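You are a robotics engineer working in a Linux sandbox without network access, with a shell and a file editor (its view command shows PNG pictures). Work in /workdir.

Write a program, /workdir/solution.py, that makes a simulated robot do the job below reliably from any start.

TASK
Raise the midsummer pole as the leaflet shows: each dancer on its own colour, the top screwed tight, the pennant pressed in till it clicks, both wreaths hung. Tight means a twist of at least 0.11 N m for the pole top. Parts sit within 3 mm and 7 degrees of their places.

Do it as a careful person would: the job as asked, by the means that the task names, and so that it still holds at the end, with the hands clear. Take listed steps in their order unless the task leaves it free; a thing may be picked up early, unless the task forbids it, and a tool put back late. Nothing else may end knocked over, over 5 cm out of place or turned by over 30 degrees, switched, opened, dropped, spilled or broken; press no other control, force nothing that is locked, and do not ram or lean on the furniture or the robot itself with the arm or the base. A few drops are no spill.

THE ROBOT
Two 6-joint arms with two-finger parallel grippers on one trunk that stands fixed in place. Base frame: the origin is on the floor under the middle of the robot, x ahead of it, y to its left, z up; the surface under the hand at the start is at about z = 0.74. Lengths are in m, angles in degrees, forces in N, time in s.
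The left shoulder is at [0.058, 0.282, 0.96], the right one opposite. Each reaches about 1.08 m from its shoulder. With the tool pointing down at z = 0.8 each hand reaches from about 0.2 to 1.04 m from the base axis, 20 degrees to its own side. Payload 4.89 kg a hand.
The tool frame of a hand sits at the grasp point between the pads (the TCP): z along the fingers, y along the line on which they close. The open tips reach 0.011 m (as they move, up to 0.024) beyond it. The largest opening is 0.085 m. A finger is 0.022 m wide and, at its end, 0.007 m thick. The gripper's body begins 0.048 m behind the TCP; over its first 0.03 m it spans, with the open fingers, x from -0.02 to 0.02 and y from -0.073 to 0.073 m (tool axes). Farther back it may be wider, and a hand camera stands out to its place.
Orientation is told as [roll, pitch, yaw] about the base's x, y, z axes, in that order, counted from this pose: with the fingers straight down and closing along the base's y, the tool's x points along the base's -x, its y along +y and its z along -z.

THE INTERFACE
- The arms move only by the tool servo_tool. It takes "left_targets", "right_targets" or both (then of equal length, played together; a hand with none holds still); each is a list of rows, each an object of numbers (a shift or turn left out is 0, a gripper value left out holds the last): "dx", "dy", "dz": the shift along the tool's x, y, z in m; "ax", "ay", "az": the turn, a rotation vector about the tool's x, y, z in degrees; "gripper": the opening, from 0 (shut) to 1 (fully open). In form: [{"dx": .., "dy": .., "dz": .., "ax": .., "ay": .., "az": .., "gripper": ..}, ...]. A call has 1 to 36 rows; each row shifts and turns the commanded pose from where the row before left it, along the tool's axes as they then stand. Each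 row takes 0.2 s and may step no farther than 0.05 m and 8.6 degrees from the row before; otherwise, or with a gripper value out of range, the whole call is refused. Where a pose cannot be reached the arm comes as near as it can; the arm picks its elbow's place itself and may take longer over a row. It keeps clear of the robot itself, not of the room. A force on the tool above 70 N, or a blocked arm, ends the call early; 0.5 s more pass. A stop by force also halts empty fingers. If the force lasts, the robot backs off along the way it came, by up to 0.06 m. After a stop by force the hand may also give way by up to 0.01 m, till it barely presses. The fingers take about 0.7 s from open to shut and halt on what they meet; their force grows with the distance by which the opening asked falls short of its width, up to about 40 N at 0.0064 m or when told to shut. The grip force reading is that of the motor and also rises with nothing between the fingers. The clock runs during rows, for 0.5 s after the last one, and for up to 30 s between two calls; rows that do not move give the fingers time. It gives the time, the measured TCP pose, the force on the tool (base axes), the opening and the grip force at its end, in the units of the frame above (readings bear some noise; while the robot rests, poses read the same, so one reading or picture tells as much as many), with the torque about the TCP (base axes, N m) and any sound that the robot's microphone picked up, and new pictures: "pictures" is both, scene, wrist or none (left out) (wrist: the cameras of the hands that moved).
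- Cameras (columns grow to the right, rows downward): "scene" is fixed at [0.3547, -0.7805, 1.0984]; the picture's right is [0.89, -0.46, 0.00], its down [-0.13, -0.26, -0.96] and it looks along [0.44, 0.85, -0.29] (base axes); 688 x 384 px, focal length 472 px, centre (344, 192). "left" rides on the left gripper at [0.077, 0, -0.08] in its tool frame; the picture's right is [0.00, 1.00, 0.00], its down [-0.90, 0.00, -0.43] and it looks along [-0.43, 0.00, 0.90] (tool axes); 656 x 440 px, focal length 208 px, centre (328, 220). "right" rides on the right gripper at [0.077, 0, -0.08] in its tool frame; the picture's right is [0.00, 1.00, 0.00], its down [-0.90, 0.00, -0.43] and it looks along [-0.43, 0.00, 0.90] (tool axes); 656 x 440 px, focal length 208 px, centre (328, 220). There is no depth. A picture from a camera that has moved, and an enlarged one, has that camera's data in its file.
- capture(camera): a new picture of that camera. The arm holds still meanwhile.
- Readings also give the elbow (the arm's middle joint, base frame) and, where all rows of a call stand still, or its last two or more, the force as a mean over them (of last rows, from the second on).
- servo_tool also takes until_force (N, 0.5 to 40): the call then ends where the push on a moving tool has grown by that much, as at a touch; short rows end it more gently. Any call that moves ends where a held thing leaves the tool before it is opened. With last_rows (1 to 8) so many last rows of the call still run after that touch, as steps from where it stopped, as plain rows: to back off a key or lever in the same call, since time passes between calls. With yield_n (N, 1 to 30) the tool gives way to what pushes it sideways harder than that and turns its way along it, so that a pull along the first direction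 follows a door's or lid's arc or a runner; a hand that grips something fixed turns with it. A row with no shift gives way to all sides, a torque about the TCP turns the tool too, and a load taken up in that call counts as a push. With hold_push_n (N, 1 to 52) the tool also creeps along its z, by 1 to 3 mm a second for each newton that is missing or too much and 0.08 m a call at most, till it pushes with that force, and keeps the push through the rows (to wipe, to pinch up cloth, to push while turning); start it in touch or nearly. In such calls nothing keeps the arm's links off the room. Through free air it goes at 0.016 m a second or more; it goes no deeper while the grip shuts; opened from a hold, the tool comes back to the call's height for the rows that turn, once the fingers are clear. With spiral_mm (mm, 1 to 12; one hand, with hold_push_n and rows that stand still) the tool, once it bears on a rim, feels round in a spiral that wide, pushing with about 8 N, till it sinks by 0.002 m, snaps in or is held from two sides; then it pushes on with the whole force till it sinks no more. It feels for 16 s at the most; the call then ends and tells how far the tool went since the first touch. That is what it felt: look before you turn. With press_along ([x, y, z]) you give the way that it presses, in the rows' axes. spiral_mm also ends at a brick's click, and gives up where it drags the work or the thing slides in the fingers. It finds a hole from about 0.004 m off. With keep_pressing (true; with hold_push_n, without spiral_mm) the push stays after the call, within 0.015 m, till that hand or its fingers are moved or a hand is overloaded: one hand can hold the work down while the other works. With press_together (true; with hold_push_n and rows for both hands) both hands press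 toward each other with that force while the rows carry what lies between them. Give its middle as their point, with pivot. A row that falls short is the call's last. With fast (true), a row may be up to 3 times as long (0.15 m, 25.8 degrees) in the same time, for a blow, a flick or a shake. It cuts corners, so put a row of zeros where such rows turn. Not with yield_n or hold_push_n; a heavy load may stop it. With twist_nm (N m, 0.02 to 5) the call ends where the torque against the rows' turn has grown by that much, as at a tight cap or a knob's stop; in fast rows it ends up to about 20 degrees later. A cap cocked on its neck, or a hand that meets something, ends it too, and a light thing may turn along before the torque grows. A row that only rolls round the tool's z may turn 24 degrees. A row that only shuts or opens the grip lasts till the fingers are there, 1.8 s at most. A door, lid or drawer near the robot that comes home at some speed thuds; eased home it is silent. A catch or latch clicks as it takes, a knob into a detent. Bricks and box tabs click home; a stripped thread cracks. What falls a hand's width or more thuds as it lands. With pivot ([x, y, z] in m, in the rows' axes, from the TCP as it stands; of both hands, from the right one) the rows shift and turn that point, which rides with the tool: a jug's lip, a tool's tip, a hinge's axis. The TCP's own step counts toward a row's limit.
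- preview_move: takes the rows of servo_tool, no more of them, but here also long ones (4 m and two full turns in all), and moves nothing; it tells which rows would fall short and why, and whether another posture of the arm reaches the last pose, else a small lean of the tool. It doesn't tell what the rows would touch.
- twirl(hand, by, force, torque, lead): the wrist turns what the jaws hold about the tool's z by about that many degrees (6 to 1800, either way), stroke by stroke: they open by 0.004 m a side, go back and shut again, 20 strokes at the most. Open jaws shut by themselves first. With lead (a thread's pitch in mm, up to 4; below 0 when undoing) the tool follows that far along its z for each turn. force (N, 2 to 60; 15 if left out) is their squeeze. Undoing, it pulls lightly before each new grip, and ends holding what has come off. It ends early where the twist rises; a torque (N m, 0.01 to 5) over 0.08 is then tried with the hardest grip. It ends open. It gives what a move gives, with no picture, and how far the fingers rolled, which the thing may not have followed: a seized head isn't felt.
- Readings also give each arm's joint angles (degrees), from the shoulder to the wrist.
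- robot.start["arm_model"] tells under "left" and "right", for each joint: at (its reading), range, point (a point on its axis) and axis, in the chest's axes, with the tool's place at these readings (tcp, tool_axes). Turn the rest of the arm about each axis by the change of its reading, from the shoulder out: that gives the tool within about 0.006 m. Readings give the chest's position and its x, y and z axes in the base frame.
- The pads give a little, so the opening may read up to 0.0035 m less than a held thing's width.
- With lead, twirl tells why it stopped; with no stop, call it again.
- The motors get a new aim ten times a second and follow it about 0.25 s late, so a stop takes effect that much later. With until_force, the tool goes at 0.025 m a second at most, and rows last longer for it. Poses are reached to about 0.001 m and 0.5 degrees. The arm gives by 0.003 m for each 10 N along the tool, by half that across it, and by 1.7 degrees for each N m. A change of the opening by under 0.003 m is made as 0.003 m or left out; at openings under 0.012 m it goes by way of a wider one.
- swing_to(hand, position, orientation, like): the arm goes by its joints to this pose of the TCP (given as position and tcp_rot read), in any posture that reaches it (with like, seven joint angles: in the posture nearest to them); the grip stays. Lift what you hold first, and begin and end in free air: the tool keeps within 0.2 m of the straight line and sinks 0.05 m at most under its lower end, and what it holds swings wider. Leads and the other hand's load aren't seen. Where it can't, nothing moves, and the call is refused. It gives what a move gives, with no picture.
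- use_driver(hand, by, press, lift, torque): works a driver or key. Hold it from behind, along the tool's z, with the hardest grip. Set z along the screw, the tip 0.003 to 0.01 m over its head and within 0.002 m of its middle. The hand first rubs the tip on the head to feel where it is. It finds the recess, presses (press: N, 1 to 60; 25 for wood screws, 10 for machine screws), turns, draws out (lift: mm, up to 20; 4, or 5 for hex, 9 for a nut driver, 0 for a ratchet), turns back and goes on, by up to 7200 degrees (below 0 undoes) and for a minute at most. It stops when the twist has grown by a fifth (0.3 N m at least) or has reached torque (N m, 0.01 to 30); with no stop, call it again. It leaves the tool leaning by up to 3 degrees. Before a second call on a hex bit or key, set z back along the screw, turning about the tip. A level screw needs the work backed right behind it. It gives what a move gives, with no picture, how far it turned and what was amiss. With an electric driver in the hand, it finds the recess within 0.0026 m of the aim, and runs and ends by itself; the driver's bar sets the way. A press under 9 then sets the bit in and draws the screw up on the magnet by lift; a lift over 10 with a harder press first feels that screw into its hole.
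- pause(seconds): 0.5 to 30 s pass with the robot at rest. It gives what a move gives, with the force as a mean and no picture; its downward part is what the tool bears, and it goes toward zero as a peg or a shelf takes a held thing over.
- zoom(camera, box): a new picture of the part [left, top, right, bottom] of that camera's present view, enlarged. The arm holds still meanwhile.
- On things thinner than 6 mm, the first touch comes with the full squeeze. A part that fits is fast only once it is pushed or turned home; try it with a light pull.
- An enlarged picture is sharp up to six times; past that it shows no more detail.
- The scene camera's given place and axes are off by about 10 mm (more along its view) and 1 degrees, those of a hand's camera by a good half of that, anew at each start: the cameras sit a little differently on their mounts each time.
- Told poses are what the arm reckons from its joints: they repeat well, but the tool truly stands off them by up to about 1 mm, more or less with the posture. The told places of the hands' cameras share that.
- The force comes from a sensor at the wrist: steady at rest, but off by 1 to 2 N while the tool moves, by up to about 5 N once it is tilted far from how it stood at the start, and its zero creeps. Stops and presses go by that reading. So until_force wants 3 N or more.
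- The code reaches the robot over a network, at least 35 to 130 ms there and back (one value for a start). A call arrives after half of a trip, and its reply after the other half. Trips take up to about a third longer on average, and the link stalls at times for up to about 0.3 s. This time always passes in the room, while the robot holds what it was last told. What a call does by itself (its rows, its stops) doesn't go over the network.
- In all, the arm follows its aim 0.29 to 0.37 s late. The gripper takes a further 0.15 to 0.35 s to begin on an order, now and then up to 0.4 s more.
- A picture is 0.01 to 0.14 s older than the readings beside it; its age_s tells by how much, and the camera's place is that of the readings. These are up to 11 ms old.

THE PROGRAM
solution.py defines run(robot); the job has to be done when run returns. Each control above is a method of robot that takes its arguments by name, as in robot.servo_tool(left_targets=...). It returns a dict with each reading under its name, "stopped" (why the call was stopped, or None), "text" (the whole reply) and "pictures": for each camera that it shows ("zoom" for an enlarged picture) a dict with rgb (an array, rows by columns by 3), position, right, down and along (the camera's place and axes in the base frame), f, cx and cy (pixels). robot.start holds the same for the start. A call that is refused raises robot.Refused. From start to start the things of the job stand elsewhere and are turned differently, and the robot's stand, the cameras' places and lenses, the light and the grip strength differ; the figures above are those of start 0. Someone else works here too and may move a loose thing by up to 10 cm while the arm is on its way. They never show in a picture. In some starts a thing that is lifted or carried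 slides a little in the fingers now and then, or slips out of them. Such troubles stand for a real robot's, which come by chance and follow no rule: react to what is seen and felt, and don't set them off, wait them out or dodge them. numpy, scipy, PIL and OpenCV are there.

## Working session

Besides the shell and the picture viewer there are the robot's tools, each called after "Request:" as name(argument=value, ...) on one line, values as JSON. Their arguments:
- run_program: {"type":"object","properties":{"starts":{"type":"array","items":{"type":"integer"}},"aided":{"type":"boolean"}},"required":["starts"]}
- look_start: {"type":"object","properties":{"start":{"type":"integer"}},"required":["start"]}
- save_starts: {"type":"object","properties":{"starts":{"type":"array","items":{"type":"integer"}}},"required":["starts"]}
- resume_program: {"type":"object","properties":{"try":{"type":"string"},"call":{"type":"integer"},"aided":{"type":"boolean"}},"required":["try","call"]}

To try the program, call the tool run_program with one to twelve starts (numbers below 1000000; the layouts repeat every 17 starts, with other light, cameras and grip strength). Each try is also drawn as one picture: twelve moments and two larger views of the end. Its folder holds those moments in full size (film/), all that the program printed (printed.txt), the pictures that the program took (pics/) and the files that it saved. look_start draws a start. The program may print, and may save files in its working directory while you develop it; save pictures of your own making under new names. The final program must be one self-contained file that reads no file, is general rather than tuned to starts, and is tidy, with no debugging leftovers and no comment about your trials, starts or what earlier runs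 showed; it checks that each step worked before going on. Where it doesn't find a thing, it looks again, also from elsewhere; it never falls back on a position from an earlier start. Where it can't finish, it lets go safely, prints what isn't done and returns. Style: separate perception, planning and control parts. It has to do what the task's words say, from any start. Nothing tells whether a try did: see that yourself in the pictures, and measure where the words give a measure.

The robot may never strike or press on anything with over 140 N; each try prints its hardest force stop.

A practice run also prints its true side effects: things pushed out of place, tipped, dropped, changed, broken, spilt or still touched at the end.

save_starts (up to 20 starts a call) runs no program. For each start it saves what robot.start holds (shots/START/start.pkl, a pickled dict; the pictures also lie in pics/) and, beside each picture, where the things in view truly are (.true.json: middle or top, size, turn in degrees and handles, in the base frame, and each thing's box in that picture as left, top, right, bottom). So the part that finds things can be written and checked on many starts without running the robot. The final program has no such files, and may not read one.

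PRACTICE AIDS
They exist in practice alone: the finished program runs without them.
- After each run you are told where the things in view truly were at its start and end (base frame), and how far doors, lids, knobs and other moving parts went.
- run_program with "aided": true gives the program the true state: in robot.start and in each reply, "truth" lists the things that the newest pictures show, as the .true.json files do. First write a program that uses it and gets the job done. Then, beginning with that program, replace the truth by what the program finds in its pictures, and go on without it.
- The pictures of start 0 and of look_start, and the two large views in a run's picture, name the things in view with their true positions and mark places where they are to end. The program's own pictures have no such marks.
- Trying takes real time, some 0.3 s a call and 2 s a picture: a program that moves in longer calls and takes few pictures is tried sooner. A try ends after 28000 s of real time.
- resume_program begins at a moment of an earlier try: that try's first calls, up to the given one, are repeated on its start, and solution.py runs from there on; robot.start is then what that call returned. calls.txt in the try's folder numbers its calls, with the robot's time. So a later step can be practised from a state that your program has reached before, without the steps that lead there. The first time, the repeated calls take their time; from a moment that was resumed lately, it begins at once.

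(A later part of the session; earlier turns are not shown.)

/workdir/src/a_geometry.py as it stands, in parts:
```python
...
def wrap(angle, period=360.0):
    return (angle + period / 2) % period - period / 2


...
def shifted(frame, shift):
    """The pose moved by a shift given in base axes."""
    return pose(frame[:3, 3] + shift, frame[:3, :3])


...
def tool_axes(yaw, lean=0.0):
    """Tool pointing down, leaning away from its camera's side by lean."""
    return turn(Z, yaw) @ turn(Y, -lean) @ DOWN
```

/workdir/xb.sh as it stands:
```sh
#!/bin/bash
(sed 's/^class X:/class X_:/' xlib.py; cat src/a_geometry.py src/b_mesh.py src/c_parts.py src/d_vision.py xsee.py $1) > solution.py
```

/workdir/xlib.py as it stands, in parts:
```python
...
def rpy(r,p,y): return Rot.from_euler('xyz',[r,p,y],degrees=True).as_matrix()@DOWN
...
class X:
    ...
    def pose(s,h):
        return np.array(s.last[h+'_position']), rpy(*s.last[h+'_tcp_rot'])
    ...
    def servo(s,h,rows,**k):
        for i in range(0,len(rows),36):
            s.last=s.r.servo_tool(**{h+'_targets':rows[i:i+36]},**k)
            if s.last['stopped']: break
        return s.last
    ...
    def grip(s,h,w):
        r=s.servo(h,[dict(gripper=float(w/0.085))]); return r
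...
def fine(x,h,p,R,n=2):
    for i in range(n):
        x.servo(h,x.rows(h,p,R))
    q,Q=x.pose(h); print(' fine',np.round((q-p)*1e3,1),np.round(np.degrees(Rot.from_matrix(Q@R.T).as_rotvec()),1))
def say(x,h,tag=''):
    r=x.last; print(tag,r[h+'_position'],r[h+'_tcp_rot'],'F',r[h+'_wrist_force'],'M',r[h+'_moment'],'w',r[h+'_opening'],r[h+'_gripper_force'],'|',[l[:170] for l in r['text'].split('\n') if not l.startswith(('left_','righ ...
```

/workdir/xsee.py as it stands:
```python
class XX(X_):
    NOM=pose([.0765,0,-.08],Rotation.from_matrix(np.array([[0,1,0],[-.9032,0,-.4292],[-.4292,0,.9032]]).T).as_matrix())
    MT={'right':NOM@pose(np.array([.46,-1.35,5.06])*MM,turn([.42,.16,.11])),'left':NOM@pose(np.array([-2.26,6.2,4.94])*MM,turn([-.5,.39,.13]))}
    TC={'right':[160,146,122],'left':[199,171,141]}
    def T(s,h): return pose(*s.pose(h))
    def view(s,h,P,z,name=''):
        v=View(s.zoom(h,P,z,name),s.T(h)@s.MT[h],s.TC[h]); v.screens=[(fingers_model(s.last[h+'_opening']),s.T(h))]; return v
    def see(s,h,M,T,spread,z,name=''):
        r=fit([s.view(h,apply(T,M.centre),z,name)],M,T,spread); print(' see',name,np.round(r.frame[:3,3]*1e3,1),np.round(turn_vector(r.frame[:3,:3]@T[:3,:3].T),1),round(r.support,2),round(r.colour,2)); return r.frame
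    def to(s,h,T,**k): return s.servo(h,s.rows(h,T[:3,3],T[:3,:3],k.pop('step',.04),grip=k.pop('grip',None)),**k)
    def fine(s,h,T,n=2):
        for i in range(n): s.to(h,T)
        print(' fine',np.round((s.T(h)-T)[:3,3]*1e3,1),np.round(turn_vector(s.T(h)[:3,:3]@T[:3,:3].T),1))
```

```bash
cd /workdir
cat > x1.py <<'E'
def run(robot):
    x=XX(robot); h='right'; tot=152
    def s(t):
        r=x.last; print(t,tot,'z%.4f'%r[h+'_position'][2],'F',r[h+'_wrist_force'],'Mz',r[h+'_moment'][2],r.get('right_mean moment',''),[l[:60] for l in r['text'].split('\n') if not l.startswith(('left_','right_','time','chest','left joints','right joints'))] or '')
    R=tool_axes(-24,70); P=np.array([.7878,.0429,.86]); G=pose(P-R[:,2]*.012,R)
    x.to('left',pose([.6,.2,.92],R),grip=.6); x.to('left',shifted(G,-R[:,2]*.06)); x.fine('left',G); x.grip('left',0); say(x,'left','hold')
    def back():
        z=x.T(h)[2,3]; x.servo(h,[dict(gripper=.034/.085)])
        q=x.last['right_joint angles'][6]; n=int((q+160)/23); x.servo(h,[dict(az=-23.)]*n)
        x.to(h,pose([.7878,.0429,z],rpy(0,0,x.last[h+'_tcp_rot'][2]))); x.grip(h,0)
    done=False
    for k in range(6):
        back()
        for i in range(2):
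            y=x.last[h+'_tcp_rot'][2]
            x.servo(h,[dict(az=10.)]*15,hold_push_n=2,twist_nm=.06); tot+=round(wrap(y-x.last[h+'_tcp_rot'][2])); s('turn')
            if x.last['stopped']: done=True; break
        if done: break
    for i in range(16):
        if x.last['right_joint angles'][6]>160: back()
        y=x.last[h+'_tcp_rot'][2]
        x.servo(h,[dict(az=2. if i<10 else 6.)]*3+[{}]*2); tot+=round(wrap(y-x.last[h+'_tcp_rot'][2])); s('fine')
    say(x,'left')
E
./xb.sh x1.py
```

```text
(no output)
```

Request:
resume_program(try="009_start0", call=56)

```text
start 0: the program ran to its end; ended at 198 s after 50 calls; force stops 0; side effects: maypole pole is still touched; maypole top is still touched; picture: runs/011_start0/film.png
truly, at the start (base frame, m): maypole foot middle [0.788, 0.043, 0.756], turned 178.0 degrees; peg dancer middle [0.921, 0.183, 0.766], turned -146.0 degrees; peg dancer middle [0.676, -0.112, 0.766], turned -149.0 degrees; peg dancer middle [0.662, -0.025, 0.766], turned -141.0 degrees; peg dancer middle [0.651, 0.175, 0.766], turned -129.0 degrees; peg dancer middle [0.813, 0.467, 0.766], turned 96.0 degrees; garlanded pole middle [0.81, -0.29, 0.842], turned -90.0 degrees; crossbar middle [0.714, -0.315, 0.746], turned 142.0 degrees; flower wreath middle [0.731, 0.396, 0.747], turned 165.0 degrees; flower wreath middle [0.826, 0.226, 0.747], turned 134.0 degrees; pole top middle [0.804, -0.08, 0.752], turned -138.0 degrees; pennant middle [0.835, -0.206, 0.777], turned 10.0 degrees; address label middle [0.785, 0.62, 0.815], turned -90.0 degrees; leaflet middle [1.02, -0.125, 0.873], turned -82.0 degrees; label feeder middle [0.811, 0.62, 0.777], turned -90.0 degrees
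truly, at the end (base frame, m): maypole foot middle [0.787, 0.043, 0.756], turned 76.0 degrees; peg dancer middle [0.921, 0.183, 0.766], turned -146.0 degrees; peg dancer middle [0.676, -0.112, 0.766], turned -149.0 degrees; peg dancer middle [0.662, -0.025, 0.766], turned -141.0 degrees; peg dancer middle [0.651, 0.175, 0.766], turned -129.0 degrees; peg dancer middle [0.813, 0.467, 0.766], turned 96.0 degrees; garlanded pole middle [0.787, 0.043, 0.841], turned -107.0 degrees; crossbar middle [0.787, 0.043, 0.918], turned 72.0 degrees; flower wreath middle [0.731, 0.396, 0.747], turned 165.0 degrees; flower wreath middle [0.826, 0.226, 0.747], turned 134.0 degrees; pole top middle [0.787, 0.043, 0.951], turned 33.0 degrees; pennant middle [0.835, -0.206, 0.777], turned 10.0 degrees; leaflet middle [1.02, -0.125, 0.873], turned -82.0 degrees
 fine [ 0.3 -0.3 -0.1] [-0.1 -0.2  0. ]
hold [0.7776, 0.0471, 0.8641] [-0.1, -70.3, -23.9] F [-1.7, 3.7, -4.8] M [-0.41, -0.77, -0.54] w 0.0204 40.0 | []
turn 302 z0.9560 F [-1.4, -0.6, 2.7] Mz 0.01  
turn 452 z0.9556 F [0.0, 0.6, 2.6] Mz 0.0  
turn 602 z0.9551 F [-1.9, -0.4, 2.4] Mz 0.01  
turn 752 z0.9547 F [0.0, 1.0, 0.4] Mz 0.01  
turn 902 z0.9547 F [-2.3, -2.7, 1.4] Mz 0.01  
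turn 1052 z0.9542 F [-0.3, 0.5, 0.7] Mz 0.01  
turn 1202 z0.9538 F [0.1, 0.0, 2.6] Mz 0.0  
turn 1352 z0.9533 F [0.2, 0.2, 2.9] Mz 0.0  
turn 1433 z0.9522 F [0.4, -0.4, 0.9] Mz -0.05  ['stopped in row 9 (right hand): the torque grew by the amount']
fine 1439 z0.9522 F [0.0, -0.3, 0.1] Mz 0.01  
fine 1445 z0.9522 F [-0.1, -0.2, 0.5] Mz 0.03  
fine 1451 z0.9521 F [-0.1, -0.3, 0.5] Mz 0.06  
fine 1457 z0.9521 F [0.3, -0.2, 0.4] Mz 0.08  
fine 1463 z0.9521 F [-0.1, -0.5, 0.0] Mz 0.13  
fine 1469 z0.9521 F [0.7, -0.2, 0.2] Mz 0.17  
fine 1475 z0.9521 F [-0.3, -0.4, 0.2] Mz 0.24  
fine 1481 z0.9521 F [-0.2, 0.0, 0.5] Mz 0.27  
fine 1487 z0.9521 F [-0.1, -0.1, 0.3] Mz 0.34  
fine 1493 z0.9521 F [0.5, 0.4, -0.1] Mz 0.32  
fine 1511 z0.9523 F [-2.1, 0.8, 0.0] Mz 0.44  
fine 1529 z0.9523 F [-1.8, 0.7, 0.3] Mz 0.29  
fine 1547 z0.9524 F [-0.8, 0.5, 0.1] Mz 0.31  
fine 1565 z0.9521 F [-0.1, -0.1, -0.3] Mz 0.47  
fine 1583 z0.9521 F [-1.9, 0.5, 1.2] Mz 0.28  
fine 1601 z0.9521 F [-1.8, -1.2, 0.7] Mz 0.46  
 [0.7782, 0.0474, 0.8639] [-0.2, -70.2, -24.4] F [-0.1, 4.3, -4.9] M [-0.39, -0.79, -0.78] w 0.0204 40.0 | []
```

```bash
cd /workdir && ls -la . src runs
```

```text
.:
total 124
drwxr-xr-x  8 agent agent  4096 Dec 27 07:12 .
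drwxr-xr-x 22 root  root   4096 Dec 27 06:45 ..
-rw-r--r--  1 agent agent  3428 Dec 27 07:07 dev.py
-rw-r--r--  1 agent agent   807 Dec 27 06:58 kin.py
-rw-r--r--  1 agent agent   439 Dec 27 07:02 lv.py
-rw-r--r--  1 agent agent   725 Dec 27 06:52 mont.py
drwxr-xr-x  2 agent agent  4096 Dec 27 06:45 pics
drwxr-xr-x 12 agent agent  4096 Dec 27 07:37 runs
drwxr-xr-x 19 agent agent  4096 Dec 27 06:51 shots
-rw-r--r--  1 agent agent 30684 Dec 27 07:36 solution.py
drwxr-xr-x  2 agent agent  4096 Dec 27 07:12 src
drwxr-xr-x  3 agent agent  4096 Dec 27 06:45 start0
-rw-r--r--  1 agent agent  1177 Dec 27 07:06 t1.py
-rw-r--r--  1 agent agent  1369 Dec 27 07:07 t2.py
-rw-r--r--  1 agent agent  4368 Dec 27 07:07 t3.py
-rw-r--r--  1 agent agent  2544 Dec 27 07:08 t4.py
drwxr-xr-x  2 agent agent  4096 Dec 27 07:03 tmp
-rw-r--r--  1 agent agent   780 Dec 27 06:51 truth.py
-rw-r--r--  1 agent agent  1364 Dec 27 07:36 x1.py
-rwxr-xr-x  1 agent agent   144 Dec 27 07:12 xb.sh
-rw-r--r--  1 agent agent  3533 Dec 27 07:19 xlib.py
-rw-r--r--  1 agent agent  1065 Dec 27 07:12 xsee.py

runs:
total 48
drwxr-xr-x 12 agent agent 4096 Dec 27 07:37 .
drwxr-xr-x  8 agent agent 4096 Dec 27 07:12 ..
drwxr-xr-x  4 agent agent 4096 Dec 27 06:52 002_start0
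drwxr-xr-x  4 agent agent 4096 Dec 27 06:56 003_start0
drwxr-xr-x  4 agent agent 4096 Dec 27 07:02 004_start0
drwxr-xr-x  4 agent agent 4096 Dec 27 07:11 005_start0
drwxr-xr-x  4 agent agent 4096 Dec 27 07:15 006_start0
drwxr-xr-x  4 agent agent 4096 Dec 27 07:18 007_start0
drwxr-xr-x  4 agent agent 4096 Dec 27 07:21 008_start0
drwxr-xr-x  4 agent agent 4096 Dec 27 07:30 009_start0
drwxr-xr-x  3 agent agent 4096 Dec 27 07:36 010_start0
drwxr-xr-x  3 agent agent 4096 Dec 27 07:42 011_start0

src:
total 44
drwxr-xr-x 2 agent agent  4096 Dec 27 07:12 .
drwxr-xr-x 8 agent agent  4096 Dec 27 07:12 ..
-rw-r--r-- 1 agent agent  2699 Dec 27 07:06 a_geometry.py
-rw-r--r-- 1 agent agent  4726 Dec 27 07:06 b_mesh.py
-rw-r--r-- 1 agent agent  4149 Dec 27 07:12 c_parts.py
-rw-r--r-- 1 agent agent 13147 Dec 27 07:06 d_vision.py
```

```bash
cd /workdir && cat src/a_geometry.py src/b_mesh.py src/c_parts.py
```

```text
"""Raises the midsummer pole: dancers, pole, crossbar, top, pennant, wreaths."""
import itertools

import cv2
import numpy as np
from scipy.optimize import least_squares
from scipy.spatial import cKDTree
from scipy.spatial.transform import Rotation

# =============================================================================
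# GEOMETRY: poses are 4 x 4 matrices, lengths in m, angles in degrees
# =============================================================================
MM = 0.001
X, Y, Z = np.eye(3)
DOWN = np.diag([-1.0, 1.0, -1.0])       # tool axes at roll = pitch = yaw = 0


def norm(v):
    return float(np.linalg.norm(v))


def unit(v):
    return np.asarray(v, float) / max(norm(v), 1e-12)


def wrap(angle, period=360.0):
    return (angle + period / 2) % period - period / 2


def heading(v):
    return float(np.degrees(np.arctan2(v[1], v[0])))


def level(angle):
    """The level unit vector with that heading."""
    return np.array([np.cos(np.radians(angle)), np.sin(np.radians(angle)), 0.0])


def angle_between(a, b):
    return float(np.degrees(np.arccos(np.clip(unit(a) @ unit(b), -1, 1))))


def turn(axis, angle=1.0):
    """Rotation matrix of the rotation vector axis * angle."""
    return Rotation.from_rotvec(np.asarray(axis, float) * np.radians(angle)).as_matrix()


def turn_vector(rot):
    return np.degrees(Rotation.from_matrix(rot).as_rotvec())


def turn_onto(a, b):
    """The least rotation that takes direction a to direction b."""
    return turn(unit(np.cross(a, b)), angle_between(a, b))


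def pose(place=(0, 0, 0), rot=None):
    out = np.eye(4)
    out[:3, 3] = place
    if rot is not None:
        out[:3, :3] = rot
    return out


def inverse(frame):
    return pose(-frame[:3, :3].T @ frame[:3, 3], frame[:3, :3].T)


def apply(frame, points):
    return np.asarray(points, float) @ frame[:3, :3].T + frame[:3, 3]


def shifted(frame, shift):
    """The pose moved by a shift given in base axes."""
    return pose(frame[:3, 3] + shift, frame[:3, :3])


def turned(frame, rot, centre):
    """The pose turned about a point; rot and centre are in base axes."""
    return pose(centre + rot @ (frame[:3, 3] - centre), rot @ frame[:3, :3])


def gap(a, b):
    """Distance and angle between two poses."""
    return norm(a[:3, 3] - b[:3, 3]), norm(turn_vector(a[:3, :3].T @ b[:3, :3]))


def axes_from(z, y):
    """Right-handed axes with this z, and a y as near to the given one as may be."""
    z = unit(z)
    x = unit(np.cross(y, z))
    return np.column_stack([x, np.cross(z, x), z])


def tool_axes(yaw, lean=0.0):
    """Tool pointing down, leaning away from its camera's side by lean."""
    return turn(Z, yaw) @ turn(Y, -lean) @ DOWN


# =============================================================================
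# MODELS: the parts as coloured triangle meshes (drawn in mm)
# =============================================================================
PAINTS = ("green", "leaf", "wood", "brass", "dark", "skin", "red", "blue", "yellow", "purple", "white",
          "brown", "hidden")
PAINT = {name: index for index, name in enumerate(PAINTS)}


def skin_over(rings, paints, closed=True):
    """Triangles between successive rings of points; one paint for each band."""
    rings = np.asarray(rings, float)
    count = rings.shape[1]
    here = np.arange(count if closed else count - 1)
    ahead = (here + 1) % count
    faces, colours = [], []
    for band in range(len(rings) - 1):
        low, high = band * count, (band + 1) * count
        faces += [np.c_[low + here, low + ahead, high + ahead], np.c_[low + here, high + ahead, high + here]]
        colours += [PAINT[paints if isinstance(paints, str) else paints[band]]] * (2 * len(here))
    return rings.reshape(-1, 3), np.vstack(faces), np.array(colours)


def lathe(profile, paints, sides=24):
    """Solid of revolution about z; the profile lists (radius, height) from below."""
    angles = np.arange(sides) * 2 * np.pi / sides
    return skin_over([np.c_[r * np.cos(angles), r * np.sin(angles), np.full(sides, z)] for r, z in profile], paints)


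def block(profile, paints):
    """Solid of rectangular section; the profile lists (half length, half width, height)."""
    return skin_over([[(a, b, z), (-a, b, z), (-a, -b, z), (a, -b, z)] for a, b, z in profile], paints)


def box(half_length, half_width, low, high, paint):
    return block([(0, 0, low), (half_length, half_width, low), (half_length, half_width, high), (0, 0, high)], paint)


def torus(radius, tube, paint, sides=24, facets=8):
    angles = np.arange(facets + 1) * 2 * np.pi / facets
    return lathe(zip(radius + tube * np.cos(angles), tube * np.sin(angles)), paint, sides)


def helix(radius, tube, low, high, turns, phase, paint):
    """A cord wound about z."""
    rings = []
    for t in np.linspace(0, 1, int(abs(turns) * 12) + 1):
        out = level(phase + 360 * turns * t)
        along = unit(np.cross(Z, out) * 2 * np.pi * radius * turns + Z * (high - low))
        across = np.cross(along, out)
        centre = radius * out + Z * (low + (high - low) * t)
        rings.append([centre + tube * way for way in (out, across, -out, -across)])
    return skin_over(rings, paint)


def placed(piece, place=(0, 0, 0), rot=None):
    return apply(pose(place, rot), piece[0]), piece[1], piece[2]


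class Model:
    """A mesh with its edges, and points spread over its surface."""

    def __init__(self, *pieces):
        points, faces, paints = [], [], []
        for piece_points, piece_faces, piece_paints in pieces:
            _, first, same = np.unique(np.round(piece_points, 5) + 0.0, axis=0, return_index=True, return_inverse=True)
            order = np.argsort(first)
            merged = np.argsort(order)[same.ravel()][piece_faces]
            whole = (merged != np.roll(merged, 1, axis=1)).all(axis=1)
            faces.append(merged[whole] + sum(map(len, points)))
            paints.append(piece_paints[whole])
            points.append(piece_points[first[order]] * MM)
        self.points, self.faces, self.paints = np.vstack(points), np.vstack(faces), np.concatenate(paints)
        corners = self.points[self.faces]
        normals = np.cross(corners[:, 1] - corners[:, 0], corners[:, 2] - corners[:, 0])
        self.areas = np.linalg.norm(normals, axis=1) / 2
        self.normals = normals / np.maximum(2 * self.areas, 1e-15)[:, None]
        self.middles = corners.mean(axis=1)
        self.centre = (self.points.min(axis=0) + self.points.max(axis=0)) / 2
        self.radius = np.linalg.norm(self.points - self.centre, axis=1).max()
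        sharing = {}
        for index, face in enumerate(self.faces):
            for a, b in zip(face, np.roll(face, 1)):
                sharing.setdefault((min(a, b), max(a, b)), []).append(index)
        self.edges = np.array(list(sharing))
        self.edge_faces = np.array([(pair[0], pair[-1]) for pair in sharing.values()])
        self.spots, self.spot_faces = self.spread(700)

    def spread(self, count):
        """Points spread evenly over the surface, and the faces they lie on."""
        steps = (np.arange(count) + 0.5) / count
        faces = np.searchsorted(np.cumsum(self.areas) / self.areas.sum(), steps)
        u, v = np.sqrt((np.arange(count) * 0.754877) % 1), (np.arange(count) * 0.569840) % 1
        weights = np.c_[1 - u, u * (1 - v), u * v]
        return np.einsum("nk,nkd->nd", weights, self.points[self.faces[faces]]), faces


COLOURS = ("purple", "red", "blue", "yellow", "white")      # in their order round the foot
PEG_RING, PEG_ANGLES, FOOT_TOP, PEG_TOP = 0.053, (18, 90, 162, 234, 306), 0.022, 0.032
TENON, SHOULDER, STUD_TOP = 0.016, 0.167, 0.191             # heights on the pole
BAR_THICK, PIN_START, PIN_END = 0.012, 0.065, 0.0847
TOP_HEIGHT = 0.0546
MAST = 0.064
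EYE = 0.0353                                                # from a wreath's middle to its eyelet's


def foot_model():
    pieces = [lathe([(0, 0), (75, 0), (75, 19.8), (72.8, 22), (0, 22)], "green", 48),
              block([(8.1, 5.1, 22.05), (0, 0, 22.05)], "dark")]
    for colour, angle in zip(COLOURS, PEG_ANGLES):
        place = PEG_RING / MM * level(angle)
        pieces.append(placed(lathe([(15.05, 22.1), (0, 22.1)], colour, 32), place))
        pieces.append(placed(lathe([(4.2, 22), (4.2, 31), (3, 32.2), (0, 32.2)], "hidden", 8), place))
    return Model(*pieces)


def dancer_model(colour):
    profile = [(0, 0), (11.9, 0), (11.3, 17), (11.15, 19.85), (9.6, 29.7), (5.6, 34.8), (8.65, 38.8), (8.65, 46.3),
               (4, 52.1), (0, 52.1)]
    return Model(lathe(profile, [colour, colour, "dark", colour, colour] + ["skin"] * 4),
                 placed(torus(8, 1.35, "leaf", 16, 4), (0, 0, 48.55)))


def pole_model():
    return Model(block([(0, 0, 0), (7, 4, 0), (7.8, 4.8, 1), (7.8, 4.8, 16)], "wood"),
                 lathe([(0, 16), (10.5, 16), (9.5, 167), (0, 167)], "wood"),
                 box(6.5, 4, 167, 177.5, "wood"),
                 lathe([(2.8, 177.5), (2.8, 189.8), (1.8, 191), (0, 191)], "brass", 12),
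                 helix(9.7, 1.5, 19.5, 162.7, 8, 90, "leaf"))


def crossbar_model():
    pin = lathe([(2.85, 65), (2.85, 78), (4, 82.4), (2.5, 84.7), (0, 84.7)], "brass", 12)
    wood = block([(0, 0, 0), (6.85, 4.3, 0), (63.9, 9, 0), (64.9, 10, 1), (64.9, 10, 11), (63.9, 9, 12),
                  (6.85, 4.3, 12), (0, 0, 12)], ["dark"] + ["green"] * 5 + ["dark"])
    return Model(wood, placed(pin, (0, 0, 6), turn(Y, 90)), placed(pin, (0, 0, 6), turn(Y, -90)))


def top_model():
    profile = [(0, 0), (3, 0), (13, 0), (13, 19.7), (8.6, 26.1), (8.6, 42.7), (10.4, 44.7), (10.4, 53.1), (8.9, 54.6),
               (3.2, 54.6), (0, 54.6)]
    return Model(lathe(profile, ["dark"] + ["wood"] * 4 + ["brass"] * 4 + ["dark"]),
                 helix(8.8, 1.7, 26.1, 40, 2, 0, "leaf"))


def cloth(corners, paint):
    """A flat piece, 2 mm thick, in the x-z plane."""
    middle = np.mean(corners, axis=0)
    rings = [[(x, y, z) for x, z in ring] for ring, y in
             (([middle] * 4, 1), (corners, 1), (corners, -1), ([middle] * 4, -1))]
    return skin_over(rings, paint)


def pennant_model():
    return Model(lathe([(0, 0), (3, 0), (3, 56.8), (4, 60.9), (2.4, 64), (0, 64)], "white", 12),
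                 cloth([(3, 28.5), (52, 41), (52, 42.3), (3, 42.3)], "yellow"),
                 cloth([(3, 42.3), (52, 42.3), (52, 43.6), (3, 57)], "blue"))


def wreath_model():
    """The ring lies in the x-z plane; the eyelet is up, and its bore runs along x."""
    eyelet = lathe([(6.6, -4), (8.2, -4), (8.2, 4), (6.6, 4), (6.6, -4)], "brass", 20)
    pieces = [placed(torus(23.05, 5, "leaf", 16, 8), rot=turn(X, 90)), placed(eyelet, (0, 0, EYE / MM), turn(Y, 90))]
    for index, side in itertools.product(range(8), (90, -90)):
        flower = lathe([(0, 4.1), (3.7, 5.1), (0, 6.1)], "white" if index % 2 else "yellow", 8)
        pieces.append(placed(flower, turn(Y, 45 * index) @ (23.05 * Z), turn(X, side)))
    return Model(*pieces)


def tip_reach(width):
    """How far the finger tips stand out beyond the TCP at that opening."""
    return np.sqrt(0.057 ** 2 - (width / 2 - 0.005) ** 2) - 0.0325


def fingers_model(width):
    """What the hand puts in its own camera's way (tool frame)."""
    half, tip = width / 2 / MM, tip_reach(width) / MM
    pieces = [box(20, 45, -110, -47, "hidden")]
    for side in (1, -1):
        pieces.append(placed(box(11, 6.5, tip - 37, tip, "hidden"), (0, side * (half + 6.5), 0)))
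        pieces.append(placed(box(16, 17, -90, tip - 35, "hidden"), (0, side * (half + 17), 0)))
    return Model(*pieces)
```

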